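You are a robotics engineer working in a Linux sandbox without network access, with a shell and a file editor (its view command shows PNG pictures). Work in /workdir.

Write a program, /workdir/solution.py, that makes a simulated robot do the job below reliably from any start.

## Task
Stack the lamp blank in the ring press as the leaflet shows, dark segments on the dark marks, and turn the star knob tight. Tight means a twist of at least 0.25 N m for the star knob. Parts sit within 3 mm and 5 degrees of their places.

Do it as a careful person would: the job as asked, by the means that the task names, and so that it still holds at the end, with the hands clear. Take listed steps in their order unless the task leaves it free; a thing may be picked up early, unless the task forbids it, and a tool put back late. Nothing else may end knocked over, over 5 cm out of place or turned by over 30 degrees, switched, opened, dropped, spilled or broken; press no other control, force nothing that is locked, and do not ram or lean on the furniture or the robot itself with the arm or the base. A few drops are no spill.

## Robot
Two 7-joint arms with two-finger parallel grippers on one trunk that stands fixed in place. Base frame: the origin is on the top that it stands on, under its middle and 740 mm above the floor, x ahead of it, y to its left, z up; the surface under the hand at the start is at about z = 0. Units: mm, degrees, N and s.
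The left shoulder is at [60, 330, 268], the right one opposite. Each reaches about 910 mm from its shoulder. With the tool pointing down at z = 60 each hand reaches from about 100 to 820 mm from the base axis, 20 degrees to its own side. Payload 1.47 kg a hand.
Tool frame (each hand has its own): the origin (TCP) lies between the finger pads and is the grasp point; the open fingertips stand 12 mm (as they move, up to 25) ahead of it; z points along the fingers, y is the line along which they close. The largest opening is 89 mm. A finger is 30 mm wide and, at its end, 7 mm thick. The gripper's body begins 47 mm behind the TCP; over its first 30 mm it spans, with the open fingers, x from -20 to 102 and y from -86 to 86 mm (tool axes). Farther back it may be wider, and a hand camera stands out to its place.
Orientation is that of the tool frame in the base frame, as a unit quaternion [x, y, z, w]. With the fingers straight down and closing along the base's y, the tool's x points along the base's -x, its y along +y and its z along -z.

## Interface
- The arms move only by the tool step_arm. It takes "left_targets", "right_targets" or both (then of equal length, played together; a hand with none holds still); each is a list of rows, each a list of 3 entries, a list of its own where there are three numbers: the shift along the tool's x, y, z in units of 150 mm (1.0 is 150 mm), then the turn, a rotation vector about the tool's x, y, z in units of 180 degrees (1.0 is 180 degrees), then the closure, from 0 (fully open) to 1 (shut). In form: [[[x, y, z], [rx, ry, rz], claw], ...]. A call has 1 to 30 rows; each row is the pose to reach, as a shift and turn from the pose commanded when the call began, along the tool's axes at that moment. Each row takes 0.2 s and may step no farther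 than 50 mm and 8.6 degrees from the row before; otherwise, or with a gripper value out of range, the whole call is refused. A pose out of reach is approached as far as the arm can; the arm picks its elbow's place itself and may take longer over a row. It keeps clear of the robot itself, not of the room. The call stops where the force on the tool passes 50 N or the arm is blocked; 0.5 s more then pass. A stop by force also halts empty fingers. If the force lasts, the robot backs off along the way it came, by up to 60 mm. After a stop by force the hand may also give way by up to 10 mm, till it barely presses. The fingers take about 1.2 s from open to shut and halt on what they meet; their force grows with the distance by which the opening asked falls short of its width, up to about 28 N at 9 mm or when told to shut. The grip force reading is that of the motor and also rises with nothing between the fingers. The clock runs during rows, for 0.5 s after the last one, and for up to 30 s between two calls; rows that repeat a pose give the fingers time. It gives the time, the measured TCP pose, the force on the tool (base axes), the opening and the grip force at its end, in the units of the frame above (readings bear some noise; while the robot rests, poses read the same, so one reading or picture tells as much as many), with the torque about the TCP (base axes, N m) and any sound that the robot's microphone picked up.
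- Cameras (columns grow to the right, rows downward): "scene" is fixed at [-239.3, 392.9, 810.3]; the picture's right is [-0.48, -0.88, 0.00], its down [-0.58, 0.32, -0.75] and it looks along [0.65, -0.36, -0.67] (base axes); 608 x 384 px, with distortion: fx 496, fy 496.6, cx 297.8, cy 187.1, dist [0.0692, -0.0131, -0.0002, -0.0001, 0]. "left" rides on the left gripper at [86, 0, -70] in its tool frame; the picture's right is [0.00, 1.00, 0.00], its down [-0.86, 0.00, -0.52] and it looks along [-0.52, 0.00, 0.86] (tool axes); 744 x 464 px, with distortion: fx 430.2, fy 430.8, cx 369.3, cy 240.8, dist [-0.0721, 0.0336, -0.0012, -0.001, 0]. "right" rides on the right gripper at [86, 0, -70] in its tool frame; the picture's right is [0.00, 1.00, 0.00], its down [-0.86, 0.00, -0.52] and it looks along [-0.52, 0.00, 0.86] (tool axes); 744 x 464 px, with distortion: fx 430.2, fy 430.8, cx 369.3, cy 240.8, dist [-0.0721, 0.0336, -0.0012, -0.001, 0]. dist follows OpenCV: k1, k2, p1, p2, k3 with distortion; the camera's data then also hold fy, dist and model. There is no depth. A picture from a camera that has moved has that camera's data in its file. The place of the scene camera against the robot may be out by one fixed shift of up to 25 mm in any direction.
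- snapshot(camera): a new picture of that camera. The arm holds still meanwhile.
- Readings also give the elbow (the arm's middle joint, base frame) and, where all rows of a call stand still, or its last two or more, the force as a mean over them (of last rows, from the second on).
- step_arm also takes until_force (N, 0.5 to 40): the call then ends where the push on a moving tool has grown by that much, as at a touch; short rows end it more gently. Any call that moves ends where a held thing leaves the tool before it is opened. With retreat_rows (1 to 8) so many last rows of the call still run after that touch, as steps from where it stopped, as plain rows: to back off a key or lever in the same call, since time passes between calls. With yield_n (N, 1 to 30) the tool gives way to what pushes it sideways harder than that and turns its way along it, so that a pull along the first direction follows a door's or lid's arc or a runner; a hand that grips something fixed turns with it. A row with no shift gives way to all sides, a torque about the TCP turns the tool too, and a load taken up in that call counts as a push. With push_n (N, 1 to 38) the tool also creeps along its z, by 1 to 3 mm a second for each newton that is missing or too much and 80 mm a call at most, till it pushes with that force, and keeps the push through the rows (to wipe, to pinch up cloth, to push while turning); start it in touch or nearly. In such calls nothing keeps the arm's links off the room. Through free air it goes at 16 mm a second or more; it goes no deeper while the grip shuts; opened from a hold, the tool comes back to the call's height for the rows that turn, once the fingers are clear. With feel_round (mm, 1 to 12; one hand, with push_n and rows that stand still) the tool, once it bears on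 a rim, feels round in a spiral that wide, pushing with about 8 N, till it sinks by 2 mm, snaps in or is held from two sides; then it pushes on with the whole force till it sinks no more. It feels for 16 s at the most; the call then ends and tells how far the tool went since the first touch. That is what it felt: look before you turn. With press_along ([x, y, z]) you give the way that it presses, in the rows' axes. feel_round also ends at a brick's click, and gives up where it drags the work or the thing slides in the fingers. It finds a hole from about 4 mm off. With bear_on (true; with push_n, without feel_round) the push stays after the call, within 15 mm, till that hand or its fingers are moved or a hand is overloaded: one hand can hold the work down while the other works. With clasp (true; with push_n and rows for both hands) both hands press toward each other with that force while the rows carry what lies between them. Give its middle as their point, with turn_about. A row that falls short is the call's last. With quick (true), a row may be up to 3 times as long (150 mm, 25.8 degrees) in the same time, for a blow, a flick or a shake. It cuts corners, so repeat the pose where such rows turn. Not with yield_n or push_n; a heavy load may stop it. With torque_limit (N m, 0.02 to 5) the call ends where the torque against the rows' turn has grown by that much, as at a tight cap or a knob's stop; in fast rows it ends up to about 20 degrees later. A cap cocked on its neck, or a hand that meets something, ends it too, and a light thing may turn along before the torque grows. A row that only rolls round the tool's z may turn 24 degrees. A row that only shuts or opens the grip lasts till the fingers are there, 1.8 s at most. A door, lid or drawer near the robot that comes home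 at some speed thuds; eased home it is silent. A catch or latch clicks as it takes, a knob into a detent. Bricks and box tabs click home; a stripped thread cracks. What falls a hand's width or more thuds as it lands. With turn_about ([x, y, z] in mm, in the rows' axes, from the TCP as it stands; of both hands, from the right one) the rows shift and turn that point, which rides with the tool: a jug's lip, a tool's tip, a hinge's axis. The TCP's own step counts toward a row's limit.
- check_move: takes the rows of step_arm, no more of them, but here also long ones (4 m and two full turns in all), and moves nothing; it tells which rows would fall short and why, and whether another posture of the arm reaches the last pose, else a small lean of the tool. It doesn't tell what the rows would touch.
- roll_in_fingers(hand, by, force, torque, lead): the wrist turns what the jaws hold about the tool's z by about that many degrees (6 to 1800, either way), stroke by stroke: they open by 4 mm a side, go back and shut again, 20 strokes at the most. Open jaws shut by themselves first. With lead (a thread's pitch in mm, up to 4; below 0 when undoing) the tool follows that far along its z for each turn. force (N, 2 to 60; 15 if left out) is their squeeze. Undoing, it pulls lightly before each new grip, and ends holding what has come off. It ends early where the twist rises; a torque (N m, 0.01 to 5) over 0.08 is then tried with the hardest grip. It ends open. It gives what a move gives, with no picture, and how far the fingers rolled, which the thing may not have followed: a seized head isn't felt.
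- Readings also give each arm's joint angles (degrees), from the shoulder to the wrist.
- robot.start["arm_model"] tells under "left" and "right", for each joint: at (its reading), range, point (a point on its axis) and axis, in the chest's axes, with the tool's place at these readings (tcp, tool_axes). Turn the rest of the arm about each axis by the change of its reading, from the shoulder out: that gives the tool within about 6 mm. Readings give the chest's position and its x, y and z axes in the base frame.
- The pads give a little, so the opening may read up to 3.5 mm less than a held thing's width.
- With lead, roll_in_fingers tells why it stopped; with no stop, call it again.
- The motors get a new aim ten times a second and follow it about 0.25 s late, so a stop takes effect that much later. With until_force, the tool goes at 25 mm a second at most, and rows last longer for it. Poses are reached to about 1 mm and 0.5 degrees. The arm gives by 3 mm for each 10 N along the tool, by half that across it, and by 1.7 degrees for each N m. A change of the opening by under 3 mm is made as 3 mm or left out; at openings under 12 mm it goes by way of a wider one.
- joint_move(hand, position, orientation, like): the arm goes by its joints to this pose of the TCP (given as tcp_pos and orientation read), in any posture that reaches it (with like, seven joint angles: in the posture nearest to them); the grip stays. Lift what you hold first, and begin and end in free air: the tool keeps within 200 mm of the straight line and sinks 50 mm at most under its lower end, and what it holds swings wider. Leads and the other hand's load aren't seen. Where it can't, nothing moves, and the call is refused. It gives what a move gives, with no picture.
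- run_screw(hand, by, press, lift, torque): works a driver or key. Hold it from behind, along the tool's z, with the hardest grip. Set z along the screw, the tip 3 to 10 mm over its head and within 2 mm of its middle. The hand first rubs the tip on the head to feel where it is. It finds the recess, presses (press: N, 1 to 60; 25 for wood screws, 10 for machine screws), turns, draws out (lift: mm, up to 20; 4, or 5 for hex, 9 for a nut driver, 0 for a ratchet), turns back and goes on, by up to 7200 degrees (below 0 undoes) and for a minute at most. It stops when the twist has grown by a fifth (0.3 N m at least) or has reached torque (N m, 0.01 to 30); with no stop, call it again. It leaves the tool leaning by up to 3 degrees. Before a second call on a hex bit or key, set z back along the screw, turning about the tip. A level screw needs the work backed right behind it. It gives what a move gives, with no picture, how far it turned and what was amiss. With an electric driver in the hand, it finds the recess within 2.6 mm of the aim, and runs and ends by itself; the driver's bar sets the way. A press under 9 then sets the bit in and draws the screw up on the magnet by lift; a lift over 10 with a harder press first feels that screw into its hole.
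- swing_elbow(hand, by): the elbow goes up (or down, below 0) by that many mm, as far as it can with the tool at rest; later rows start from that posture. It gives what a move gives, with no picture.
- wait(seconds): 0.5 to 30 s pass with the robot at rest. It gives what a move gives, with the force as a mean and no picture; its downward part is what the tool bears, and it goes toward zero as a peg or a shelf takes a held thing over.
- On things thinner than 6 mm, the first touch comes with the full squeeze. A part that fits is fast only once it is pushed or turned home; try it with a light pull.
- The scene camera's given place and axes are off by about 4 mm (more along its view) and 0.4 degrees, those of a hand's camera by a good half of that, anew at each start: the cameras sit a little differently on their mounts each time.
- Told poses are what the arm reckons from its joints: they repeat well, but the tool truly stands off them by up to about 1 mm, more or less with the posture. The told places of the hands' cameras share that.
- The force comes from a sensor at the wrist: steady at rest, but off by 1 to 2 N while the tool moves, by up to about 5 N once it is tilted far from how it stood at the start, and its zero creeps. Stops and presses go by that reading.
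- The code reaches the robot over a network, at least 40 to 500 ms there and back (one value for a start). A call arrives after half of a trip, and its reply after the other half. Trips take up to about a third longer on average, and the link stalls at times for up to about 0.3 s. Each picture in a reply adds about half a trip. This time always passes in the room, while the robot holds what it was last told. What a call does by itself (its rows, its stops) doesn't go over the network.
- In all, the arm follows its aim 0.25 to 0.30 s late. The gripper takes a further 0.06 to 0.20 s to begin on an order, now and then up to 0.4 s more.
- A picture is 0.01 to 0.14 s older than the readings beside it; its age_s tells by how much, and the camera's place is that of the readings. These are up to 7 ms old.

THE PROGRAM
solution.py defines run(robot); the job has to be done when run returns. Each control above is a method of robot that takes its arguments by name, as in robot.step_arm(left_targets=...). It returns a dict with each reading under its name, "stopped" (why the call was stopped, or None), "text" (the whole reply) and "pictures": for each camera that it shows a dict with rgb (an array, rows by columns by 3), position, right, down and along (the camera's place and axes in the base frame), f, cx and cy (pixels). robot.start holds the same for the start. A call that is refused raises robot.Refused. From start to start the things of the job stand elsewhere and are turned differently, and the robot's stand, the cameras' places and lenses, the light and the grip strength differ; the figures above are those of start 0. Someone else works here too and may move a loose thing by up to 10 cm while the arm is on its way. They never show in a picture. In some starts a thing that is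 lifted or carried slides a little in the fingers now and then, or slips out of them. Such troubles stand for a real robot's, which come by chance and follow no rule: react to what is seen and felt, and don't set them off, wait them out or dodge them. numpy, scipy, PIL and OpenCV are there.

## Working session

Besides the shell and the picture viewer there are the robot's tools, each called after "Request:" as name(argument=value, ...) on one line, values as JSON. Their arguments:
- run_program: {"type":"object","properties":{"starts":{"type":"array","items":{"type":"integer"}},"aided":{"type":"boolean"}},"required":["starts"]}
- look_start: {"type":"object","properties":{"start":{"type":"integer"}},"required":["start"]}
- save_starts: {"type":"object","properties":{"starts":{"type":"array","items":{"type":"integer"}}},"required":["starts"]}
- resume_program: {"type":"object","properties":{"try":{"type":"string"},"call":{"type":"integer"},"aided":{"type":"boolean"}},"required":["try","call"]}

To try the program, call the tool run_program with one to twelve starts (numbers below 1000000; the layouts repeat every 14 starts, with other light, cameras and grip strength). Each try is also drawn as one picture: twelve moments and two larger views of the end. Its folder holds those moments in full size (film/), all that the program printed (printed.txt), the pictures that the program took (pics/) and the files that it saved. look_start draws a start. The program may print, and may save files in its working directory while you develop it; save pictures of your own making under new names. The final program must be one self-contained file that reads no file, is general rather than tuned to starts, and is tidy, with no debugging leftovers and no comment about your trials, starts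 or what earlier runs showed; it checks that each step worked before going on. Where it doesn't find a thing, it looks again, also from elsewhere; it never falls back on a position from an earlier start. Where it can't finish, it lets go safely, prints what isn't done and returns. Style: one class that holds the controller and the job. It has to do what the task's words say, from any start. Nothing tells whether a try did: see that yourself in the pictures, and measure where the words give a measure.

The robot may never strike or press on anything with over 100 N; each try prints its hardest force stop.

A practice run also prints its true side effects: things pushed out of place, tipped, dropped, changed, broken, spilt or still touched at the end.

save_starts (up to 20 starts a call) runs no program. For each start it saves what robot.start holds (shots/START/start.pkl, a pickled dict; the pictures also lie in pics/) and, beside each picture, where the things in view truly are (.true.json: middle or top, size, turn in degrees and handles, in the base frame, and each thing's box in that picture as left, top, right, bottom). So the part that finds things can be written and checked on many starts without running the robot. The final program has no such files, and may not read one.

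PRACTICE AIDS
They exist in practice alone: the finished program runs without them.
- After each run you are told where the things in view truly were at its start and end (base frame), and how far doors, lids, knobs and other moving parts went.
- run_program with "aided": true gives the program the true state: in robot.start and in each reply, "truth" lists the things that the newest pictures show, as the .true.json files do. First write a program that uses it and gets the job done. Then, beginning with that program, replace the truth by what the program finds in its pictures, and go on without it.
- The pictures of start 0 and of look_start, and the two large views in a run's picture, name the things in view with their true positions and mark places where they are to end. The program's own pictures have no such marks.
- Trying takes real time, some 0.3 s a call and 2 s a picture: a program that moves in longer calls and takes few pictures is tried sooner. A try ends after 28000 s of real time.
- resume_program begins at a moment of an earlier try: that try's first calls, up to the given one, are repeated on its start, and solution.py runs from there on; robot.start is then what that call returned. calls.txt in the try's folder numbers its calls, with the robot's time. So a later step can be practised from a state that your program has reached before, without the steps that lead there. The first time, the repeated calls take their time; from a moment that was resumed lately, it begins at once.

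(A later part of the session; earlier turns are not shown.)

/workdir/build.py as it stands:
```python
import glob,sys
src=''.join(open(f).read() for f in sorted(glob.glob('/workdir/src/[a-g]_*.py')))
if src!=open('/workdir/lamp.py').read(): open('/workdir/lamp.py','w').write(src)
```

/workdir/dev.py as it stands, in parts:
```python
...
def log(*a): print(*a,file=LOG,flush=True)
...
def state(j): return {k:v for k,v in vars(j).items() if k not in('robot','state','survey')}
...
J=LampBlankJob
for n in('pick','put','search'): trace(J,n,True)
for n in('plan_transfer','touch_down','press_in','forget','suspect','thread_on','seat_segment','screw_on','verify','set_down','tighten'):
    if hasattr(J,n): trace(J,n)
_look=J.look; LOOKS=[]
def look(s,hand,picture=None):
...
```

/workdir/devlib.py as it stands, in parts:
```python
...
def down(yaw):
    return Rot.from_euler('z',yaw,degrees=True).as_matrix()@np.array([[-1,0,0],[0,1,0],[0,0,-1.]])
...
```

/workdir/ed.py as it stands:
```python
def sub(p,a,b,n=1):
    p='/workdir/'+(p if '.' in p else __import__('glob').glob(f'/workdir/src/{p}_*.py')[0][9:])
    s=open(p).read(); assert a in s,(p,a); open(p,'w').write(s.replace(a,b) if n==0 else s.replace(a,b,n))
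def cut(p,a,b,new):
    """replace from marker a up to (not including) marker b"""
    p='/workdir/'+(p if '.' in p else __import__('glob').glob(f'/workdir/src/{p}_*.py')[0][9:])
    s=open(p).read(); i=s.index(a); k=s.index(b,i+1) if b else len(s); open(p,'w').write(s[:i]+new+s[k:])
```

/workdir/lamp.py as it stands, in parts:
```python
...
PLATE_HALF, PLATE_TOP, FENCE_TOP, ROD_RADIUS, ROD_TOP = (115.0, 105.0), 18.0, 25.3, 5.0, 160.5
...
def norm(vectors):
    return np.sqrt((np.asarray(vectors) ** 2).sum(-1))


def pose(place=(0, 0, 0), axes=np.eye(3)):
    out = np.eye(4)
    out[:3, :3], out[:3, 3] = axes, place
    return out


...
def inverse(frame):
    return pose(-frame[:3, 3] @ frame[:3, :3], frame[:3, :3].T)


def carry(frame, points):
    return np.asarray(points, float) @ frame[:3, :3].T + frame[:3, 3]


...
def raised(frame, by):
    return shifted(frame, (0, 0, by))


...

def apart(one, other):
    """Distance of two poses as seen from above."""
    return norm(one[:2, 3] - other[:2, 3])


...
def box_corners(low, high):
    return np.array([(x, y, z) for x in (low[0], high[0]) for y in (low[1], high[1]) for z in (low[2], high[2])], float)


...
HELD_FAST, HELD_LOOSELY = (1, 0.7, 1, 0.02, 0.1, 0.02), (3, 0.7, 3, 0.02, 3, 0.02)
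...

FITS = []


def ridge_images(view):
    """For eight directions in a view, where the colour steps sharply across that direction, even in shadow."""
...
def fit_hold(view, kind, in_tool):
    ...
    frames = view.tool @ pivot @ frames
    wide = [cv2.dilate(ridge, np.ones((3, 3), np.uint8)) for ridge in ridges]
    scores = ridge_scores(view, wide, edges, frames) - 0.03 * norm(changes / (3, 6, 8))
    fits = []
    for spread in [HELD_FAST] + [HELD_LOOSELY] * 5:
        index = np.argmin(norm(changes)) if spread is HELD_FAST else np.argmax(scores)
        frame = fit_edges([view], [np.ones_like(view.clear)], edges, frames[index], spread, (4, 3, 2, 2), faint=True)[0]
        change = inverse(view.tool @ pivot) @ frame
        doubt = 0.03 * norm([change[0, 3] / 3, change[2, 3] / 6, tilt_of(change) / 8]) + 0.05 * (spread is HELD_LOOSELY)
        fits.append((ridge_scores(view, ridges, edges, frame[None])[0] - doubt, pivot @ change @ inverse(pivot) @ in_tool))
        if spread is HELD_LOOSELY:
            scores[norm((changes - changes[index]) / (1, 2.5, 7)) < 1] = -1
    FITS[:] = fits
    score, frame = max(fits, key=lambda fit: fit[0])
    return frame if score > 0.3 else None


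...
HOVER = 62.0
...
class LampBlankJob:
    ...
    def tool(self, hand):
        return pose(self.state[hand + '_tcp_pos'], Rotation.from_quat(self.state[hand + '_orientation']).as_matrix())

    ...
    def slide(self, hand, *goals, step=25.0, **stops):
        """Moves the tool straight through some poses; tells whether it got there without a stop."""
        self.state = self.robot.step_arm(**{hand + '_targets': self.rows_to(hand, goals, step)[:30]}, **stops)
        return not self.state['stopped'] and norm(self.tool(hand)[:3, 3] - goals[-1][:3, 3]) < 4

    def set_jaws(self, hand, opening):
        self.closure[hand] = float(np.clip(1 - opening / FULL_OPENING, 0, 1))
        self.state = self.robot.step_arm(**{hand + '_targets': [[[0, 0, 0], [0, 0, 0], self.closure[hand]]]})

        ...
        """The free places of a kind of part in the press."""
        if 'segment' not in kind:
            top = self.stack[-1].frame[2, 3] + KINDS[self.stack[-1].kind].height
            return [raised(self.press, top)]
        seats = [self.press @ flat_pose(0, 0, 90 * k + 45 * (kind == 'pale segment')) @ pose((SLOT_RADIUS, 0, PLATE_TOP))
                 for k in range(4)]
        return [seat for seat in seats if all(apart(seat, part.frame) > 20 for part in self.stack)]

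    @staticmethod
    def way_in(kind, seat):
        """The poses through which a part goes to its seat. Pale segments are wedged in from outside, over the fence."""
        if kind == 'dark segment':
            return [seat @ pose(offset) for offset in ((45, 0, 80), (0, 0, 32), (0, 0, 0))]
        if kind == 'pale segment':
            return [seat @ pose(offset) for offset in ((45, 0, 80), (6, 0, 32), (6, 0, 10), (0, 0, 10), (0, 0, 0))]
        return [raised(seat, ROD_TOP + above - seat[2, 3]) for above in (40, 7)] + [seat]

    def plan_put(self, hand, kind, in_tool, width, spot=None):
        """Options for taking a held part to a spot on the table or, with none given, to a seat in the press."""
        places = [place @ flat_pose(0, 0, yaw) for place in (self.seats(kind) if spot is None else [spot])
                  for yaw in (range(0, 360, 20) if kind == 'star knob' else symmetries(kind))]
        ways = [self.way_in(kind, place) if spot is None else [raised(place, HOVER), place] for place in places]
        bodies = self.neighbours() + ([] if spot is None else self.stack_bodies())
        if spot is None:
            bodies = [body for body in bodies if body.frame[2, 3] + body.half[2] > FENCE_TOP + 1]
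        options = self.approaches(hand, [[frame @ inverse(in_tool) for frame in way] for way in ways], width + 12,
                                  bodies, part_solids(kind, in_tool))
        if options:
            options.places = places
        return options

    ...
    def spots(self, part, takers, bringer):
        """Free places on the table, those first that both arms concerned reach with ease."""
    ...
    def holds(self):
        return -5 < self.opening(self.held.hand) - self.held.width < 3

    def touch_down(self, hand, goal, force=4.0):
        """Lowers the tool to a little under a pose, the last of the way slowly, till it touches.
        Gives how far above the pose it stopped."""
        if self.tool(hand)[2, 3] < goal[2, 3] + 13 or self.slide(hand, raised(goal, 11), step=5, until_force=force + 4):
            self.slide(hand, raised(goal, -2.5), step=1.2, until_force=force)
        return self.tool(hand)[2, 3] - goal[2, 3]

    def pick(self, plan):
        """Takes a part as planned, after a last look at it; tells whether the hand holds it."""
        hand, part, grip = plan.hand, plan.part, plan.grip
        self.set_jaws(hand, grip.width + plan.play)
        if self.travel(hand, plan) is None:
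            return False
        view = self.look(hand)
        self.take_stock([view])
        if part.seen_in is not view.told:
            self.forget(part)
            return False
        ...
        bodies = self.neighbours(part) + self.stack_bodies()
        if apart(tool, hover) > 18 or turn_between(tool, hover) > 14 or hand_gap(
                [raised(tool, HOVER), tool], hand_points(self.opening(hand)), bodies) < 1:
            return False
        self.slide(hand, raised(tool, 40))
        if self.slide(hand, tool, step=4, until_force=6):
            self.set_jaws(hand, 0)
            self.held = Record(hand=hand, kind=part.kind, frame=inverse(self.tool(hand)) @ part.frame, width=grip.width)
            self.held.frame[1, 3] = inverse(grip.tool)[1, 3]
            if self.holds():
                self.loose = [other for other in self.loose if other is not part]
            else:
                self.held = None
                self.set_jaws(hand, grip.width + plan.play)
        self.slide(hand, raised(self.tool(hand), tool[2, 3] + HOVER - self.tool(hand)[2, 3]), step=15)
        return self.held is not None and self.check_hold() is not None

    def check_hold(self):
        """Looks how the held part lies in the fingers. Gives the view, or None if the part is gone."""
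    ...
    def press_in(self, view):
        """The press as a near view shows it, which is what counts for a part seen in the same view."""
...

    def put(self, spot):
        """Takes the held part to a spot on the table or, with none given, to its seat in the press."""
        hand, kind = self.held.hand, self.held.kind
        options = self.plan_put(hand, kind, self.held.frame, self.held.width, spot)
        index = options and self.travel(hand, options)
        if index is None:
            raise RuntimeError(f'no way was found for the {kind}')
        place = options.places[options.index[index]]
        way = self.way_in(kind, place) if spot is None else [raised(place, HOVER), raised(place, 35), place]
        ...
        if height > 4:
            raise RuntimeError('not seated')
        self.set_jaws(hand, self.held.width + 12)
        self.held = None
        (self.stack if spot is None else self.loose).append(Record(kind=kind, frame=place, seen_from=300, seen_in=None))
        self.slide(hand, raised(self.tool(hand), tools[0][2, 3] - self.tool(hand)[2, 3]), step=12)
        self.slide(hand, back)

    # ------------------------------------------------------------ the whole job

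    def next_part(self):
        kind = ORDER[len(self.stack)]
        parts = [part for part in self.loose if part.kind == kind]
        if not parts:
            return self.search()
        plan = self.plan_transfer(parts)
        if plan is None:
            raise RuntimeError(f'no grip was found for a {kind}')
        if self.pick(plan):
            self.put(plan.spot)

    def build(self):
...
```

View /workdir/start0/pics/000_scene.png

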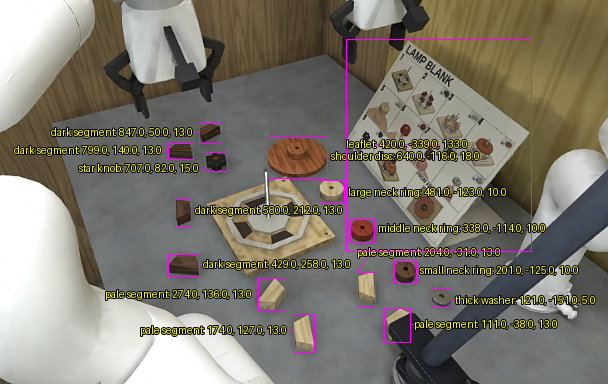

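```bash
cd /workdir && ls runs && cat ed.py lk.py t15.py s1.py && cat runs/012*/log.txt | tail -30; cat shots/0/pics/*scene.true.json | head -c 2500
```

```text
003_start3
004_start0
005_start8
006_start0
007_start14
007_start15
007_start16
007_start17
007_start18
007_start19
007_start6
008_start21
008_start22
008_start23
008_start24
008_start25
008_start26
008_start27
009_start6
010_start12
010_start6
011_start12
012_start12
013_start12
014_start12
def sub(p,a,b,n=1):
    p='/workdir/'+(p if '.' in p else __import__('glob').glob(f'/workdir/src/{p}_*.py')[0][9:])
    s=open(p).read(); assert a in s,(p,a); open(p,'w').write(s.replace(a,b) if n==0 else s.replace(a,b,n))
def cut(p,a,b,new):
    """replace from marker a up to (not including) marker b"""
    p='/workdir/'+(p if '.' in p else __import__('glob').glob(f'/workdir/src/{p}_*.py')[0][9:])
    s=open(p).read(); i=s.index(a); k=s.index(b,i+1) if b else len(s); open(p,'w').write(s[:i]+new+s[k:])
import pickle,glob,sys,os,numpy as np,cv2
import build
from lamp import *
from cam import save,grid
np.set_printoptions(precision=2,suppress=True,linewidth=180)
class R0:
    start={}
def rundir(r): return r if '/' in str(r) else glob.glob(f'/workdir/runs/{r}*')[0]
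def load(run,n):
    d=pickle.load(open(f'{rundir(run)}/looks/{int(n):03d}.pkl','rb')); j=LampBlankJob(R0); vars(j).update(d['job']); j.state=d['state']
    pic=dict(d['pic'],rgb=cv2.imread(f'{rundir(run)}/looks/{int(n):03d}.png')[...,::-1].copy()); v=j.look(d['hand'],pic); v.raw=pic['rgb']; v.caller=d['caller']; j.truth=d['truth']
    return j,v
def dots(im,v,frame,edges,col):
    for u in project(v,carry(frame,edges[:,:3])): cv2.circle(im,tuple(np.round(u*4).astype(int)),4,col,-1,cv2.LINE_AA,2)
def overlay(j,v,gain=1.0):
    im=np.clip(v.raw*gain,0,255).astype(np.uint8)
    cv2.drawContours(im,cv2.findContours(v.clear,cv2.RETR_LIST,cv2.CHAIN_APPROX_NONE)[0],-1,(0,255,0),1)
    if j.press is not None: dots(im,v,j.press,press_edges(),(0,255,255))
    for p in j.loose+j.stack: dots(im,v,p.frame,part_edges(p.kind),(255,0,255))
    if j.held: dots(im,v,j.tool(j.held.hand)@j.held.frame,part_edges(j.held.kind),(255,255,0))
    return im
if __name__=='__main__':
    ims=[]
    for n in sys.argv[2:]:
        run,n=n.split(':') if ':' in n else (sys.argv[1],n)
        j,v=load(run,n); im=overlay(j,v); cv2.putText(im,f'{n} {v.caller}',(5,20),0,.6,(255,255,0),2); ims.append(im)
    save('a',grid(ims,2) if len(ims)>1 else ims[0])
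from lk import *
import time,lamp
for run in sys.argv[1:]:
    N=sorted(int(os.path.basename(f)[:3]) for f in glob.glob(f'{rundir(run)}/looks/*.pkl'))
    V=[load(run,n)[1] for n in N[:8]]; j,_=load(run,N[9])
    for v in V: v.rgb=v.rgb/j.grey[v.hand]
    P,M=fit_mounts(V,[mask_without(v,press_solids(j.press)[2:]) for v in V],j.press,88.9)
    for n in N[8:]:
        j,v=load(run,n); v.frame=v.told@twist_pose(M[v.hand])
        if v.caller!='check_hold': first=True; continue
        if first: H=j.held.frame
        t=time.time(); r=fit_hold(v,j.held.kind,H); t=time.time()-t; first=False
        T=min(j.truth,key=lambda t:norm(np.array(t['centre'])-v.tool[:3,3])); W=v.tool@r
        d=np.r_[r[:3,3]-H[:3,3],Rotation.from_matrix(r[:3,:3]@H[:3,:3].T).as_rotvec(degrees=True)[1]]
        print(n,j.held.kind[:4],d.round(1),'err',(carry(W,(0,0,KINDS[j.held.kind].height/2))-T['centre']).round(1),'tilt',round(tilt_of(W),1),T['tilt'],np.array([f[0] for f in lamp.FITS]),f'{t:.1f}s'); H=r
j.survey()
log(j.mounts,j.press[:3,3])
j.press=raised(j.press,-j.press[2,3])
for h in HANDS:
    j.set_jaws(h,30)
    pts=j.open_places(); room=np.min([gap_to(b,pts) for b in j.neighbours()],0); pts=pts[room>70]
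    for R,lean in ((330,0),(500,40),(680,40)):
        for p in pts[np.argsort(np.abs(norm(pts[:,:2]-SHOULDER[h][:2])-R)+.2*norm(pts-j.press[:3,3]))]:
            tools=[pose((p[0],p[1],0),tool_axes(y,lean)) for y in range(0,360,30)]
            low=-carry(tools[0],np.array([(x,15,fingertip(j.opening(h))) for x in (-15,15)]))[:,2].min()
            o=j.approaches(h,[[raised(t,low+62),raised(t,low)] for t in tools],30,j.neighbours())
            if o: break
            log('no',h,p)
        i=j.travel(h,o); goal=raised(tools[o.index[i]],low)
        j.slide(h,raised(goal,4)); j.slide(h,raised(goal,-7),step=0.5,until_force=2)
        print(h,R,lean,'touch at',round(j.tool(h)[2,3]-low,1),j.force(h)[2],j.state['stopped'] is not None)
        j.slide(h,raised(goal,70))
left_orientation: [0.705, 0.708, 0.03, 0.032]
left_wrist_force: [-0.2, 0.0, 0.0]
left_mean force: [-0.26, 0.05, -0.01]
left_wrist_torque: [-0.01, -0.04, -0.02]
left_opening: 42.0
left_grip_force: 0.2
left_joint angles: [-1.3, -29.9, 0.9, 110.0, 0.6, 94.9, 89.7]
left_elbow: [-40.0, 327.1, 548.1]
right_tcp_pos: [445.8, -58.3, 125.5]
right_orientation: [0.244, 0.904, 0.088, -0.34]
right_wrist_force: [0.7, -0.4, -1.3]
right_mean force: [0.46, -0.53, -0.07]
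right_wrist_torque: [-0.05, 0.03, 0.04]
right_opening: 50.8
right_grip_force: 21.0
right_joint angles: [6.8, 27.8, 16.1, 102.2, 24.5, 79.0, -137.7]
right_elbow: [237.8, -294.1, 504.1]
right joints allow a turn about the tool's z of: [330.0, -40.0]
the right tool went since the first touch: [-2.8, -0.7, -80.1]
chest position: [0.1, 0.2, 268.0]
chest axes: [[1.0, 0.0, 0.0], [0.0, 1.0, 0.0], [0.0, 0.0, 1.0]]
  #193 look right by <module>
  #194 t300 step_ r 4 {'until_force': 10} p[445.8 -58.1 105.7] F[ 1.  -0.4 -1. ] M[-3.  1.  3.] op50.8 g21.5  
  #195 t302 step_ r 5 {'until_force': 10} p[445.9 -58.1  89.1] F[-1.3 -0.9  6.1] M[-23.  18.  -6.] op50.8 g20.8  
  #196 t303 step_ r 5 {'until_force': 10} p[445.7 -58.3  88.6] F[ 0.7 -0.1 -1.5] M[-2.  8.  5.] op50.3 g20.7 STOP stopped in row 3 (right hand): the force on the tool changed by as much as was asked 
  #197 t304 step_ r 5 {'until_force': 10} p[446.2 -58.3  87.1] F[ 0.6 -0.7  0.4] M[-5. 17.  7.] op50.3 g20.3 STOP stopped in row 3 (right hand): the force on the tool changed by as much as was asked 
  #198 t305 step_ r 4 {'until_force': 10} p[446.1 -58.5  87. ] F[ 0.5 -0.8  0.4] M[-5. 15.  5.] op50.3 g19.9 STOP stopped in row 2 (right hand): the force on the tool changed by as much as was asked 
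  #199 t306 step_ r 4 {'until_force': 10} p[445.7 -58.6  86.4] F[ 0.7 -0.6 -0.9] M[ 2. 11.  2.] op50.3 g19.9 STOP stopped in row 3 (right hand): the force on the tool changed by as much as was asked 
  #200 look right by <module>
END stack 8 real 24s
{"time_s": 0.0, "things": [{"name": "dark segment", "centre": [429.0, 258.0, 13.0], "size": [62.0, 30.0, 26.0], "yaw": -126.0, "tilt": 0, "foot_top_z": [0.0, 26.0], "box": [168, 254, 199, 276]}, {"name": "pale segment", "centre": [274.0, 136.0, 13.0], "size": [62.0, 30.0, 26.0], "yaw": 121.0, "tilt": 0, "foot_top_z": [0.0, 26.0], "box": [258, 278, 285, 310]}, {"name": "dark segment", "centre": [799.0, 140.0, 13.0], "size": [62.0, 30.0, 26.0], "yaw": -124.0, "tilt": 0, "foot_top_z": [0.0, 26.0], "box": [168, 143, 193, 159]}, {"name": "pale segment", "centre": [174.0, 127.0, 13.0], "size": [62.0, 30.0, 26.0], "yaw": -20.0, "tilt": 0, "foot_top_z": [0.0, 26.0], "box": [293, 314, 314, 352]}, {"name": "dark segment", "centre": [580.0, 212.0, 13.0], "size": [62.0, 30.0, 26.0], "yaw": 163.0, "tilt": 0, "foot_top_z": [0.0, 26.0], "box": [175, 199, 191, 226]}, {"name": "pale segment", "centre": [204.0, -31.0, 13.0], "size": [62.0, 30.0, 26.0], "yaw": -32.0, "tilt": 0, "foot_top_z": [0.0, 26.0], "box": [357, 272, 375, 306]}, {"name": "dark segment", "centre": [847.0, 50.0, 13.0], "size": [62.0, 30.0, 26.0], "yaw": -74.0, "tilt": 0, "foot_top_z": [0.0, 26.0], "box": [199, 123, 221, 143]}, {"name": "pale segment", "centre": [111.0, -38.0, 13.0], "size": [62.0, 30.0, 26.0], "yaw": -82.0, "tilt": 0, "foot_top_z": [0.0, 26.0], "box": [384, 308, 410, 342]}, {"name": "shoulder disc", "centre": [640.0, -116.0, 18.0], "size": [156.0, 156.0, 36.0], "yaw": 172.0, "tilt": 0, "foot_top_z": [0.0, 36.0], "box": [267, 137, 327, 178]}, {"name": "large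 neck ring", "centre": [481.0, -123.0, 10.0], "size": [58.0, 58.0, 20.0], "yaw": 152.0, "tilt": 0, "foot_top_z": [0.0, 20.0], "box": [319, 180, 344, 202]}, {"name": "middle neck ring", "centre": [338.0, -114.0, 10.0], "size": [50.0, 50.0, 20.0], "yaw": -173.0, "tilt": 0, "foot_top_z": [0.0, 20.0], "box": [350, 219, 374, 242]}, {"name": "small neck ring", "centre": [201.0, -125.0, 10.0], "size": [42.0, 42.0, 20.0], "yaw": -23.0, "tilt": 0, "foot_top_z": [0.0, 20.0], "box": [394, 261, 416, 283]}, {"name": "thick washer", "centre": [121.0, -151.0, 5.0], "size": [36.0, 36.0, 9.0], "yaw": -119.0, "tilt": 0, "foot_top_z": [0.0, 9.0], "box": [431, 288, 451, 307]}, {"name": "star knob", "centre": [707.0, 82.0, 15.0], "size": [56.0, 55.0, 30.0], "yaw": -15.0, "tilt": 0, "foot_top_z": [0.0, 30.0], "box": [205, 152, 227, 171]}, {"name": "leaflet", "centre": [420.0, -339.0, 133.0], "size": [420.0, 193.0, 265.0], "yaw": 174.0, "tilt": 0, "foot_top_z
```

```bash
cd /workdir && echo '{}' > conf.json && python3 t15.py 010_start6 010_start12 2>&1 | tail -40
```

```text
23 dark [-0.6  0.1  0.2 -0. ] err [ 0.3 -1.  -0.7] tilt 0.0 0 [0.86 0.85 0.83 0.83 0.78 0.79] 0.8s
28 dark [-2.2  0.1 -0.5 -3.9] err [ 2.  -0.1 -1.3] tilt 4.1 0 [0.7  0.7  0.71 0.67 0.65 0.68] 0.6s
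43 dark [ 0.4 -0.2  0.8 -0. ] err [ 0.7  0.6 -0.9] tilt 0.1 0 [0.84 0.79 0.79 0.79 0.79 0.8 ] 0.6s
49 dark [-0.1  0.1 -0.4 -0. ] err [ 0.3  0.6 -0.2] tilt 0.7 1 [0.77 0.72 0.72 0.7  0.72 0.72] 0.6s
66 dark [-3.   0.1 -0.3 -2.9] err [ 1.9  0.1 -1.2] tilt 2.9 0 [0.73 0.77 0.79 0.75 0.65 0.75] 0.7s
72 dark [-1.3 -0.1  0.8  0. ] err [ 0.  -2.6 -2.8] tilt 2.7 0 [0.87 0.86 0.78 0.79 0.85 0.86] 0.6s
89 dark [-1.3  0.2  0.   0. ] err [ 1.4  0.6 -1.1] tilt 0.0 0 [0.84 0.79 0.77 0.78 0.79 0.53] 0.6s
99 dark [-2.4 -0.   2.2 -4.4] err [-2.4 -1.4 -2.5] tilt 4.9 2 [0.42 0.76 0.77 0.75 0.77 0.77] 0.6s
117 dark [-0.2  0.4 -1.  -0. ] err [-0.2 -0.2  0.4] tilt 0.1 0 [0.74 0.69 0.69 0.67 0.67 0.69] 0.7s
123 dark [-3.4 -0.5  0.7 -5.1] err [ 1.2 -0.5 -2.8] tilt 5.1 0 [0.71 0.73 0.71 0.72 0.61 0.68] 0.6s
137 pale [-0.2  0.1  1.4 -0. ] err [ 0.6  0.1 -1.2] tilt 0.0 0 [0.88 0.84 0.83 0.84 0.82 0.79] 0.6s
144 pale [-0.  -0.3  0.1 -0. ] err [ 1.1 -0.6 -1. ] tilt 0.2 0 [0.82 0.78 0.73 0.77 0.63 0.67] 0.6s
162 pale [ 0.5 -0.3  1.2 -0. ] err [ 0.2 -0.  -0.6] tilt 0.1 0 [0.79 0.77 0.76 0.76 0.77 0.76] 0.7s
166 pale [-0.2  0.3 -0.  -0. ] err [ 0.7  0.3 -1. ] tilt 0.2 0 [0.73 0.69 0.69 0.68 0.67 0.65] 0.6s
183 pale [-0.6  0.2  0.8 -0. ] err [-0.6 -1.  -0.8] tilt 0.1 0 [0.76 0.73 0.72 0.73 0.75 0.7 ] 0.6s
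186 pale [-0.1 -0.  -0.1 -0. ] err [ 0.3 -0.4 -0.9] tilt 0.4 0 [0.73 0.7  0.7  0.7  0.7  0.7 ] 0.6s
212 pale [-1.8 -0.1  2.5 -1.1] err [-0.5  0.7 -3. ] tilt 1.1 0 [0.78 0.79 0.78 0.78 0.79 0.74] 0.7s
220 pale [-5.   0.2  1.2 -4.2] err [-0.2 -1.  -0. ] tilt 5.4 4 [0.46 0.71 0.71 0.7  0.71 0.68] 0.6s
26 dark [-0.3 -0.1  0.3 -0. ] err [ 0.3  0.4 -0.2] tilt 0.1 0 [0.75 0.73 0.7  0.74 0.75 0.75] 0.6s
29 dark [-0. -0. -0. -0.] err [-0.5  0.2 -0.1] tilt 0.1 0 [0.78 0.7  0.72 0.7  0.7  0.73] 0.6s
44 dark [-0.9 -0.1  0.4  0. ] err [ 0.9 -0.1 -0.6] tilt 0.2 0 [0.79 0.77 0.73 0.72 0.74 0.74] 0.6s
47 dark [-0.5 -0.2 -0.  -0. ] err [-0.3 -0.3 -1. ] tilt 0.3 0 [0.88 0.86 0.86 0.83 0.83 0.82] 0.6s
64 dark [-1.2  0.   0.4  0. ] err [-0.   0.8 -0.9] tilt 0.0 0 [0.89 0.85 0.85 0.85 0.82 0.75] 0.6s
68 dark [-0.   0.2  0.1  0. ] err [ 1.1 -0.  -2.1] tilt 0.2 0 [0.79 0.7  0.76 0.65 0.73 0.76] 0.7s
88 dark [-0.4  0.1  1.  -2.8] err [ 1.2 -0.2 -1.1] tilt 2.8 0 [0.58 0.79 0.8  0.78 0.8  0.74] 0.6s
92 dark [-1.4 -0.   0.4 -2. ] err [-0.5  0.4 -2.5] tilt 4.7 0 [0.74 0.73 0.73 0.74 0.69 0.73] 0.6s
108 pale [-1.4  0.2 -0.3 -0. ] err [ 0.  -0.4 -0.8] tilt 0.2 0 [0.89 0.87 0.86 0.85 0.79 0.85] 0.6s
112 pale [-1.4  0.  -0.4 -3.6] err [ 0.2  0.7 -1.5] tilt 3.7 0 [0.84 0.84 0.82 0.84 0.77 0.77] 0.7s
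127 pale [ 0.1 -0.2  1.1 -0. ] err [ 0.4  0.2 -1.1] tilt 0.1 0 [0.88 0.86 0.86 0.84 0.85 0.85] 0.6s
132 pale [-0.3  0.2  0.1 -0. ] err [-0.2 -0.3 -1.7] tilt 0.2 0 [0.86 0.84 0.84 0.83 0.84 0.82] 0.6s
149 pale [-0.8 -0.2  1.3  0. ] err [-0.4 -0.2 -0.9] tilt 0.0 0 [0.81 0.74 0.77 0.7  0.71 0.67] 0.6s
155 pale [ 0.2  0.3 -0.4 -0. ] err [-0.2 -1.1 -0.7] tilt 0.3 0 [0.69 0.65 0.69 0.67 0.66 0.66] 0.7s
176 pale [-0.4  0.1 -0.1 -0. ] err [ 0.3  0.5 -0. ] tilt 0.1 0 [0.84 0.8  0.75 0.79 0.79 0.7 ] 0.6s
181 pale [-0.2 -0.1  0.4 -0. ] err [ 0.5  0.3 -0.9] tilt 0.1 0 [0.82 0.77 0.78 0.76 0.75 0.69] 0.6s
197 shou [-1.2  0.1  1.  -0. ] err [ 1.3  1.1 -1.6] tilt 0.0 0 [0.77 0.75 0.75 0.76 0.55 0.75] 0.8s
201 shou [-0.3 -0.   0.1 -0. ] err [ 1.4 -0.7 -1.7] tilt 0.2 0 [0.82 0.78 0.63 0.78 0.78 0.77] 0.6s
```

```bash
cd /workdir && cat > p1.py <<'EOF'
from ed import *
sub('d','FITS = []\n\n\n','')
sub('d','    FITS[:] = fits\n','')
sub('d',"+ 0.05 * (spread is HELD_LOOSELY)","+ 0.16 * (spread is HELD_LOOSELY)")
sub('a','''def apart(one, other):''','''def moved_by(one, other):
    """How far a part's rim moves from one pose to another."""
    corners = box_corners((-20, -20, 0), (20, 20, 25))
    return norm(carry(one, corners) - carry(other, corners)).max()


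def apart(one, other):''')
cut('f','    @staticmethod\n    def way_in','    def plan_put','''    @staticmethod
    def way_in(kind, seat):
        """The poses through which a part goes to its seat; the second is the one from which it is aimed.
        Segments come in from outside over the fence, so that they wedge their neighbours apart."""
        if 'segment' in kind:
            return [seat @ pose((out, 0, up)) for out, up in ((30, 80), (12, 46), (6, 32), (6, 10), (0, 10), (0, 0))]
        return [raised(seat, ROD_TOP + above - seat[2, 3]) for above in (45, 20)] + [seat]

''')
cut('g','    def touch_down','    def pick','''    def touch_down(self, hand, goal, force=4.0):
        """Lowers the tool to a little under a pose, the last of the way slowly, till it touches.
        Gives how far above the pose it stopped."""
        if self.tool(hand)[2, 3] < goal[2, 3] + 13 or self.slide(hand, raised(goal, 11), step=4, until_force=force + 4):
            self.slide(hand, raised(goal, -3.5), step=1.2, until_force=force)
        return self.tool(hand)[2, 3] - goal[2, 3]

    def feel_round(self, hand, width):
        """Lets the held part, which bears on a rim, feel for its way down."""
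        rows = [[[0, 0, 0], [0, 0, 0], self.closure[hand]]] * 5
        self.state = self.robot.step_arm(**{hand + '_targets': rows}, push_n=8, feel_round=width,
                                         press_along=list(-self.tool(hand)[2, :3]))

    def lift_to(self, hand, z):
        self.slide(hand, raised(self.tool(hand), z - self.tool(hand)[2, 3]), step=12)

''')
sub('g',"        self.slide(hand, raised(self.tool(hand), tool[2, 3] + HOVER - self.tool(hand)[2, 3]), step=15)\n","        self.lift_to(hand, tool[2, 3] + HOVER)\n")
sub('g',"            self.held.frame[1, 3] = inverse(grip.tool)[1, 3]\n","            self.held.frame[1, 3] = inverse(grip.tool)[1, 3]\n            self.held.first = self.held.frame\n")
cut('g','    def put(self, spot)','    # ------------------------------------------------------------ the whole job','''    def aim(self, over):
        """Holds the part at a pose and looks, until its hold is known. Gives the last view, or None if it is gone."""
        for _ in range(3):
            hold = self.held.frame
            self.slide(self.held.hand, over @ inverse(hold))
            view = self.check_hold()
            if view is None or moved_by(hold, self.held.frame) < 3:
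                break
        return view

    def seat_segment(self, seat):
        """Touches the fence with the held segment, then lowers it into the pocket; it has to sink by the fence's height."""
        hand, rim = self.held.hand, FENCE_TOP - PLATE_TOP
        outside, inside = (seat @ pose((out, 0, 0)) @ inverse(self.held.frame) for out in (6, 0))
        self.slide(hand, raised(outside, 32))
        level = self.touch_down(hand, raised(outside, rim), 3)
        if level > 8:
            return False
        self.slide(hand, raised(outside, level + rim + 3), raised(inside, level + rim + 3), step=1.5, until_force=8)
        if self.touch_down(hand, raised(inside, level)) > 3:
            self.feel_round(hand, 3)
        return self.tool(hand)[2, 3] < inside[2, 3] + level + 3

    def find_rod(self, seat, depth):
        """Lowers the held part till the rod stands that deep in its hole; tells whether it does."""
        hand = self.held.hand
        tip = raised(seat, ROD_TOP - seat[2, 3]) @ inverse(self.held.frame)
        self.slide(hand, raised(tip, 7))
        if not self.slide(hand, raised(tip, -depth - 3), step=1.2, until_force=3):
            self.feel_round(hand, 4)
        return self.tool(hand)[2, 3] < tip[2, 3] - depth

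    def thread_on(self, seat):
        """Puts the held part over the rod and lowers it onto the stack."""
        hand = self.held.hand
        if not self.find_rod(seat, 5):
            return False
        z = (seat @ inverse(self.held.frame))[2, 3]
        for _ in range(3):
            if self.touch_down(hand, raised(self.tool(hand), z - self.tool(hand)[2, 3])) < 3.5:
                return True
            self.feel_round(hand, 2)
        return False

    def screw_on(self, seat):
        raise RuntimeError('knob')

    def let_go(self, z):
        """Opens the fingers and lifts them to a height."""
        hand, width, self.held = self.held.hand, self.held.width, None
        self.set_jaws(hand, width + 12)
        self.lift_to(hand, z)

    def carry_to(self, spot):
        """Carries the held part over a spot or, with none given, over a seat. Gives that place, or None."""
        options = self.plan_put(self.held.hand, self.held.kind, self.held.frame, self.held.width, spot)
        index = options and self.travel(self.held.hand, options)
        return None if index is None else options.places[options.index[index]]

    def put_in(self):
        """Takes the held part to its seat; if it doesn't go in, it is still held."""
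        hand, kind = self.held.hand, self.held.kind
        seat = self.carry_to(None)
        if seat is None:
            return
        back, over = self.tool(hand), self.way_in(kind, seat)[1]
        fit_in = self.seat_segment if 'segment' in kind else self.screw_on if kind == 'star knob' else self.thread_on
        for _ in range(2):
            view = self.aim(over)
            if view is None or moved_by(self.held.first, self.held.frame) > 12:
                break
            height = self.tool(hand)[2, 3]
            if fit_in(self.press_in(view) @ inverse(self.press) @ seat) and self.holds():
                self.let_go(height)
                self.stack.append(Record(kind=kind, frame=seat))
                break
            self.lift_to(hand, height)
        self.slide(hand, back)

    def set_down(self, spots):
        """Puts the held part on the table, at the first of some spots that the arm gets to."""
        hand, kind = self.held.hand, self.held.kind
        for spot in spots:
            place = self.carry_to(spot)
            if place is not None:
                if self.aim(raised(place, 45)) is not None:
                    height = self.tool(hand)[2, 3] + HOVER - 45
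                    self.touch_down(hand, place @ inverse(self.held.frame))
                    self.let_go(height)
                    self.loose.append(Record(kind=kind, frame=place, seen_from=300, seen_in=None))
                return
        raise RuntimeError(f'no place was found for the {kind}')

''')
sub('g','''        if self.pick(plan):
            self.put(plan.spot)
''','''        if self.pick(plan) and plan.spot is None:
            self.put_in()
        if self.held:
            others = self.spots(self.held, [self.held.hand], self.held.hand)
            self.set_down(others if plan.spot is None else [plan.spot] + others)
''')
sub('dev.py',"for n in('pick','put','search')","for n in('pick','put_in','search')")
sub('dev.py',"'verify','set_down','tighten')","'verify','carry_to','find_rod','tighten')")
sub('dev.py',"_look=J.look;","""_tr=J.travel
def travel(s,hand,options):
    r=_tr(s,hand,options)
    if r is None:
        log(' TRAVEL FAILED',hand); pickle.dump((state(s),{k:x for k,x in s.state.items() if k not in('pictures','text')},hand,options),open(f'travel{s.robot.n}.pkl','wb'))
    return r
J.travel=travel
_look=J.look;""")
EOF
python3 p1.py && python3 build.py && grep -n "=== state" runs/010_start12/log.txt | tail -3; cat runs/010_start12/calls.txt | sed -n 180,184p; cat solution.py
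```

```text
228:=== state 139 stack 6 loose 8 unseen 307
263:=== state 162 stack 7 loose 7 unseen 307
300:=== state 188 stack 8 loose 6 unseen 297
180 250.6 s step_arm
181 250.7 s snapshot
182 251.5 s step_arm
183 253.9 s step_arm
184 255.1 s step_arm
import sys; sys.path.insert(0,'/workdir')
from dev import run
```

Request:
run_program(starts=[12,6], aided=true)

```text
start 12: the program ran to its end; ended at 1111 s after 753 calls; force stops 0; side effects: none; picture: runs/015_start12/film.png
truly, at the start (base frame, mm): dark segment middle [406.0, -228.0, 13.0], turned 120.0 degrees; pale segment middle [606.0, -12.0, 13.0], turned -95.0 degrees; dark segment middle [158.0, -143.0, 13.0], turned 60.0 degrees; pale segment middle [486.0, 147.0, 13.0], turned 44.0 degrees; dark segment middle [260.0, -81.0, 13.0], turned 113.0 degrees; pale segment middle [594.0, 85.0, 13.0], turned -46.0 degrees; dark segment middle [75.0, -100.0, 13.0], turned 179.0 degrees; pale segment middle [802.0, -96.0, 13.0], turned 170.0 degrees; shoulder disc middle [205.0, 119.0, 18.0], turned 17.0 degrees; large neck ring middle [681.0, 28.0, 10.0], turned 106.0 degrees; middle neck ring middle [385.0, 149.0, 10.0], turned -69.0 degrees; small neck ring middle [637.0, -122.0, 10.0], turned -164.0 degrees; thick washer middle [589.0, 172.0, 5.0], turned -96.0 degrees; star knob middle [249.0, -227.0, 15.0], turned -160.0 degrees; leaflet middle [566.0, 322.0, 133.0], turned 5.0 degrees
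truly, at the end (base frame, mm): dark segment middle [500.0, -55.0, 31.0], turned 90.0 degrees; pale segment middle [482.0, -13.0, 31.0], turned 135.0 degrees; pale segment middle [482.0, -97.0, 31.0], turned 45.0 degrees; shoulder disc middle [440.0, -54.0, 62.0], turned -3.0 degrees; large neck ring middle [439.0, -55.0, 90.0], turned -170.0 degrees; middle neck ring middle [440.0, -55.0, 110.0], turned -54.0 degrees; small neck ring middle [440.0, -55.0, 130.0], turned -102.0 degrees; thick washer middle [440.0, -55.0, 145.0], turned -16.0 degrees; star knob middle [253.0, -220.0, 15.0], turned -151.0 degrees
Not done: too many tries.
stack 13 calls 753

start 6: the program ran to its end; ended at 1419 s after 805 calls; force stops 0; side effects: none; picture: runs/015_start6/film.png
truly, at the start (base frame, mm): dark segment middle [277.0, 650.0, 13.0], turned 168.0 degrees; pale segment middle [479.0, -157.0, 13.0], turned 133.0 degrees; dark segment middle [509.0, 218.0, 13.0], turned -169.0 degrees; pale segment middle [220.0, 17.0, 13.0], turned 34.0 degrees; dark segment middle [224.0, 387.0, 13.0], turned 2.0 degrees; pale segment middle [169.0, -217.0, 13.0], turned 118.0 degrees; dark segment middle [108.0, 626.0, 13.0], turned -12.0 degrees; pale segment middle [462.0, 146.0, 13.0], turned -14.0 degrees; shoulder disc middle [435.0, 499.0, 18.0], turned 86.0 degrees; large neck ring middle [379.0, -37.0, 10.0], turned -97.0 degrees; middle neck ring middle [512.0, 61.0, 10.0], turned -42.0 degrees; small neck ring middle [217.0, -135.0, 10.0], turned 17.0 degrees; thick washer middle [307.0, -166.0, 5.0], turned 79.0 degrees; star knob middle [55.0, 510.0, 15.0], turned -169.0 degrees; leaflet middle [682.0, 167.0, 133.0], turned -90.0 degrees
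truly, at the end (base frame, mm): pale segment middle [253.0, 252.0, 31.0], turned -135.0 degrees; shoulder disc middle [296.0, 210.0, 62.0], turned 58.0 degrees; large neck ring middle [296.0, 210.0, 90.0], turned -106.0 degrees; middle neck ring middle [296.0, 210.0, 110.0], turned -13.0 degrees; small neck ring middle [295.0, 210.0, 130.0], turned 7.0 degrees; thick washer middle [296.0, 210.0, 145.0], turned 30.0 degrees; star knob middle [69.0, 518.0, 15.0], turned -178.0 degrees; leaflet middle [682.0, 167.0, 133.0], turned -90.0 degrees
Not done: too many tries.
stack 13 calls 805
```

```bash
cd /workdir && grep -n -E "=== state|seat_segment|thread_on|find_rod|FAILED|feel_round" runs/015_start12/log.txt | cut -c1-150 | head -60; echo; awk '/stack 13/{c++} c==1' runs/015_start12/log.txt | cut -c1-220 | head -40
```

```text
29:=== state 14 stack 0 loose 14 unseen 304
63: seat_segment[(439.8,5.0,18.6 y89.9 t0.0)] -> True [8s]
68:=== state 37 stack 1 loose 13 unseen 304
98: seat_segment[(499.6,-55.5,18.0 y-0.5 t0.0)] -> True [8s]
103:=== state 57 stack 2 loose 12 unseen 304
139: seat_segment[(440.3,-114.6,17.5 y-90.1 t0.0)] -> True [8s]
144:=== state 81 stack 3 loose 10 unseen 386
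179: seat_segment[(379.6,-54.8,17.7 y-179.7 t0.0)] -> True [7s]
184:=== state 107 stack 4 loose 9 unseen 384
217: seat_segment[(397.6,-12.2,17.0 y135.2 t0.0)] -> True [9s]
222:=== state 129 stack 5 loose 8 unseen 384
254: seat_segment[(396.4,-97.2,16.6 y-134.8 t0.0)] -> True [8s]
259:=== state 151 stack 6 loose 7 unseen 384
296: seat_segment[(482.4,-12.4,18.0 y45.1 t0.0)] -> True [9s]
301:=== state 178 stack 7 loose 6 unseen 384
332: seat_segment[(483.2,-97.0,18.0 y-45.0 t0.0)] -> True [10s]
337:=== state 200 stack 8 loose 5 unseen 374
365: find_rod[(441.2,-55.0,44.0 y-19.9 t0.0) 5] -> True [4s]
369: thread_on[(441.2,-55.0,44.0 y-19.9 t0.0)] -> True [12s]
374:=== state 223 stack 9 loose 4 unseen 374
400: find_rod[(441.0,-55.9,79.2 y79.9 t0.0) 5] -> True [4s]
404: thread_on[(441.0,-55.9,79.2 y79.9 t0.0)] -> True [10s]
409:=== state 243 stack 10 loose 3 unseen 374
432:  #257 t427 step_ r 5 {'push_n': 8, 'feel_round': 4, 'press_along': [np.float64(-0.6546251812477046), np.float64(0.003656475433868725), np.float64
433: find_rod[(441.8,-55.2,99.2 y19.9 t0.0) 5] -> True [63s]
436: thread_on[(441.8,-55.2,99.2 y19.9 t0.0)] -> True [65s]
441:=== state 261 stack 11 loose 2 unseen 374
464:  #275 t472 step_ r 5 {'push_n': 8, 'feel_round': 4, 'press_along': [np.float64(-0.6512709516484263), np.float64(0.003264646399987192), np.float64
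465: find_rod[(441.9,-55.5,119.4 y59.9 t0.0) 5] -> True [66s]
468: thread_on[(441.9,-55.5,119.4 y59.9 t0.0)] -> True [73s]
473:=== state 279 stack 12 loose 1 unseen 374
498: find_rod[(442.0,-55.2,139.5 y79.9 t0.0) 5] -> True [4s]
501: thread_on[(442.0,-55.2,139.5 y79.9 t0.0)] -> True [9s]
506:=== state 298 stack 13 loose 0 unseen 373
517:=== state 305 stack 13 loose 1 unseen 312
530:=== state 313 stack 13 loose 1 unseen 307
543:=== state 321 stack 13 loose 1 unseen 307
556:=== state 329 stack 13 loose 1 unseen 307
569:=== state 337 stack 13 loose 1 unseen 307
582:=== state 345 stack 13 loose 1 unseen 307
595:=== state 353 stack 13 loose 1 unseen 307
608:=== state 361 stack 13 loose 1 unseen 306
621:=== state 369 stack 13 loose 1 unseen 306
634:=== state 377 stack 13 loose 1 unseen 306
647:=== state 385 stack 13 loose 1 unseen 306
660:=== state 393 stack 13 loose 1 unseen 306
673:=== state 401 stack 13 loose 1 unseen 306
686:=== state 409 stack 13 loose 1 unseen 306
699:=== state 417 stack 13 loose 1 unseen 306
712:=== state 425 stack 13 loose 1 unseen 306
725:=== state 433 stack 13 loose 1 unseen 306
738:=== state 441 stack 13 loose 1 unseen 306
751:=== state 449 stack 13 loose 1 unseen 306
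764:=== state 457 stack 13 loose 1 unseen 306
777:=== state 465 stack 13 loose 1 unseen 306
790:=== state 473 stack 13 loose 1 unseen 306
803:=== state 481 stack 13 loose 1 unseen 306
816:=== state 489 stack 13 loose 1 unseen 306
829:=== state 497 stack 13 loose 1 unseen 306
842:=== state 505 stack 13 loose 1 unseen 306

=== state 298 stack 13 loose 0 unseen 373
search() real529
  #299 t508 joint r  dq1 p[ 511.7 -195.3  226.4] F[ 0.5 -0.8  0.7] M[10.  4. -6.] op47.9 g0.1  
  #300 t510 joint r  dq0 p[ 522.7 -376.4  242. ] F[ 0.3 -0.7  0.3] M[11.  4. -4.] op47.9 g0.1  
  #301 t511 joint r  dq2 p[ 450.6 -554.9  273.7] F[ 0.1 -0.9  0.5] M[11.  3. -1.] op47.9 g0.0  
  #302 t513 joint l  dq0 p[445.8 181.9 395.6] F[ 0.2  0.  -0.3] M[-1.  3. -3.] op42.0 g0.0  
  #303 t514 joint l  dq6 p[426.1  -7.2 321. ] F[ 0.3 -0.5 -0.3] M[ 5.  5. -2.] op42.0 g0.0  
  #304 t515 joint l  dq1 p[ 301.8 -180.9  228.7] F[ 0.3 -0.1 -0.2] M[ 0.  5. -3.] op42.0 g0.0  
  #305 look left by search
  new star knob(247.1,-227.6,-0.0 y20.1 t0.0) true [249.0, -227.0, 15.0] yaw-160 tilt0
 search -> None [6s]
```

```bash
cd /workdir && sed -n '517,543p' runs/015_start12/log.txt | cut -c1-200; sed -n '415,440p' runs/015_start12/log.txt | cut -c1-330; python3 lk.py 015_start12 305 310
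```

```text
=== state 305 stack 13 loose 1 unseen 312
 plan_transfer[[star knob(247.1,-227.6,-0.0 y20.1 t0.0)]] -> plan[left star knob(247.1,-227.6,-0.0 y20.1 t0.0) lean0 w49.0 play18 c84 spotNone]
pick(plan[left star knob(247.1,-227.6,-0.0 y20.1 t0.0) lean0 w49.0 play18 c84 spotNone]) real535
  #306 t518 step_ l 1  p[ 302.5 -181.5  228.4] F[ 0.4  0.  -0.3] M[-1.  6. -2.] op66.8 g0.0  
  #307 t520 joint l  dq0 p[ 247.  -227.7   98.3] F[ 0.3  0.1 -0.3] M[-3.  5. -3.] op66.8 g0.0  
  #308 look left by pick
  upd star knob(249.0,-227.0,-0.0 y20.6 t0.0) by 2.0 true [249.0, -227.0, 15.0] yaw-160 tilt0
  #309 t521 step_ l 1  p[ 249.1 -226.5   77.2] F[-0.1 -0.3 -0.9] M[ 3. -1. -3.] op66.8 g0.2  
  #310 t524 step_ l 11 {'until_force': 6} p[ 249.1 -227.6   36.8] F[ 0.3  0.  -0.3] M[-2.  5. -3.] op66.8 g0.0  
  #311 t526 step_ l 1  p[ 249.2 -227.8   37. ] F[ 0.1  0.1 -0.2] M[-3.  1. -3.] op55.6 g22.7  
  #312 t527 step_ l 1  p[ 249.2 -227.8   36.9] F[ 0.2  0.1 -0.3] M[-4.  3. -3.] op66.5 g0.1  
  #313 t529 step_ l 6  p[ 249.3 -227.8   98.7] F[ 0.3 -0.1 -0.5] M[ 0.  5. -2.] op66.5 g0.1  
 pick -> False [8s]
=== state 313 stack 13 loose 1 unseen 307
 plan_transfer[[star knob(249.0,-227.0,-0.0 y20.6 t0.0)]] -> plan[left star knob(249.0,-227.0,-0.0 y20.6 t0.0) lean0 w49.0 play18 c71 spotNone]
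pick(plan[left star knob(249.0,-227.0,-0.0 y20.6 t0.0) lean0 w49.0 play18 c71 spotNone]) real543
  #314 t530 step_ l 1  p[ 249.3 -227.9   98.5] F[ 0.3 -0.2 -0.4] M[ 0.  6. -2.] op66.5 g0.1  
  #315 t531 joint l  dq0 p[ 249.3 -227.9   98.5] F[ 0.2 -0.2 -0.4] M[ 1.  3. -3.] op66.5 g0.0  
  #316 look left by pick
  upd star knob(248.9,-227.6,-0.0 y20.7 t0.0) by 0.6 true [249.0, -227.0, 15.0] yaw-160 tilt0
  #317 t532 step_ l 1  p[ 248.3 -227.    77.6] F[ 0.   0.  -0.1] M[-2.  0. -2.] op66.5 g0.1  
  #318 t535 step_ l 11 {'until_force': 6} p[ 248.9 -227.2   36. ] F[ 0.4  0.  -0.2] M[-2.  7. -3.] op66.5 g0.0  
  #319 t536 step_ l 1  p[ 249.3 -227.1   36. ] F[ 0.3 -0.1 -0.1] M[ 0.  5. -3.] op55.6 g23.0  
  #320 t538 step_ l 1  p[ 249.2 -227.1   35.9] F[ 0.2 -0.3 -0.3] M[ 3.  4. -3.] op66.5 g0.1  
  #321 t539 step_ l 6  p[ 248.5 -227.3   98.9] F[ 0.2 -0.1 -0.4] M[-1.  5. -3.] op66.5 g0.0  
 pick -> False [6s]
=== state 321 stack 13 loose 1 unseen 307
  upd middle ring(385.3,148.8,0.0 y-0.0 t0.0) by 0.2 true [385.0, 149.0, 10.0] yaw-69 tilt0
  #247 t392 step_ r 1  p[390.5 145.1  70. ] F[ 0.  -0.3  0.5] M[ 0. -1. -1.] op67.2 g0.1  
  #248 t395 step_ r 11 {'until_force': 6} p[390.6 146.4  30.3] F[ 0.5 -0.8  0.3] M[ 6.  7. -3.] op67.2 g0.0  
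  #249 t397 step_ r 1  p[390.5 146.8  30.2] F[ 0.4 -1.1  0.5] M[ 8.  7. -5.] op49.1 g22.6  
  #250 t399 step_ r 6  p[390.4 146.1  92.1] F[ 0.6 -0.4  0.2] M[ 2.  6. -1.] op49.1 g22.6  
  #251 look right by check_hold
 fit_hold change [ 0.4 -0.  -0.7 -0.  -0.  -0. ] world (385.8,148.8,62.7 y-0.0 t0.1) true [385.0, 149.0, 72.0] yaw-69 tilt0
 pick -> True [9s]
put_in() real332
  #252 t401 joint r  dq2 p[446.9 -56.1 235.1] F[ 0.4 -0.4  0.1] M[ 5.  4. -4.] op49.1 g22.5  
 carry_to[None] -> (441.2,-55.0,100.0 y20.1 t0.0)
  #253 t402 step_ r 2  p[446.3 -55.4 210.1] F[ 0.  -0.3  0.4] M[ 2. -4. -2.] op49.1 g22.7  
  #254 look right by check_hold
 fit_hold change [-1.1  0.1  0.8 -0.  -0.  -0. ] world (441.5,-54.3,179.4 y20.2 t0.3) true [440.0, -54.0, 190.0] yaw-49 tilt0
 press_in[view] -> (441.8,-55.2,-0.8 y-0.1 t0.0)
  #255 t404 step_ r 1  p[446.2 -56.9 197.3] F[ 0.3 -0.4  0.3] M[ 2.  1. -4.] op49.1 g22.2  
  #256 t407 step_ r 12 {'until_force': 3} p[446.4 -55.6 190. ] F[ 0.2 -0.6 -0.2] M[ 4.  6. -5.] op49.1 g21.9 STOP stopped in row 10 (right hand): the force on the tool changed by as much as was asked 
  #257 t427 step_ r 5 {'push_n': 8, 'feel_round': 4, 'press_along': [np.float64(-0.6546251812477046), np.float64(0.003656475433868725), np.float64(0.7559447746124128)]} p[444.9 -56.4 127.4] F[-1.7 -2.7  9.7] M[19. 15.  4.] op48.5 g21.1  the right tool went since the first touch: [-1.6, -0.5, -2.8]
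 find_rod[(441.8,-55.2,99.2 y19.9 t0.0) 5] -> True [63s]
  #258 t428 step_ r 1 {'until_force': 4.0} p[444.9 -56.4 127.4] F[-2.8 -3.3 11.8] M[19. 14.  2.] op48.5 g20.1  
 touch_down[right (444.9,-56.4,129.9 y170.5 t138.6)] -> -2.51
 thread_on[(441.8,-55.2,99.2 y19.9 t0.0)] -> True [65s]
  #259 t430 step_ r 1  p[444.9 -56.5 127.5] F[ 0.5 -0.4  0.2] M[ 4.  7. -4.] op61.5 g0.2  
  #260 t432 step_ r 7  p[445.1 -56.2 204.7] F[ 0.5 -0.7  0.5] M[ 6.  5. -6.] op61.5 g0.1  
  #261 t433 step_ r 2  p[446.5 -55.6 234.9] F[ 0.4 -0.6  0.1] M[ 7.  7. -7.] op61.5 g0.1  
 put_in -> None [75s]Traceback (most recent call last):
  File "/workdir/lk.py", line 26, in <module>
    j,v=load(run,n); im=overlay(j,v); cv2.putText(im,f'{n} {v.caller}',(5,20),0,.6,(255,255,0),2); ims.append(im)
        ~~~~^^^^^^^
  File "/workdir/lk.py", line 10, in load
    d=pickle.load(open(f'{rundir(run)}/looks/{int(n):03d}.pkl','rb')); j=LampBlankJob(R0); vars(j).update(d['job']); j.state=d['state']
                  ~~~~^^^^^^^^^^^^^^^^^^^^^^^^^^^^^^^^^^^^^^^^^^^^^^
FileNotFoundError: [Errno 2] No such file or directory: '/workdir/runs/015_start12/looks/310.pkl'
```

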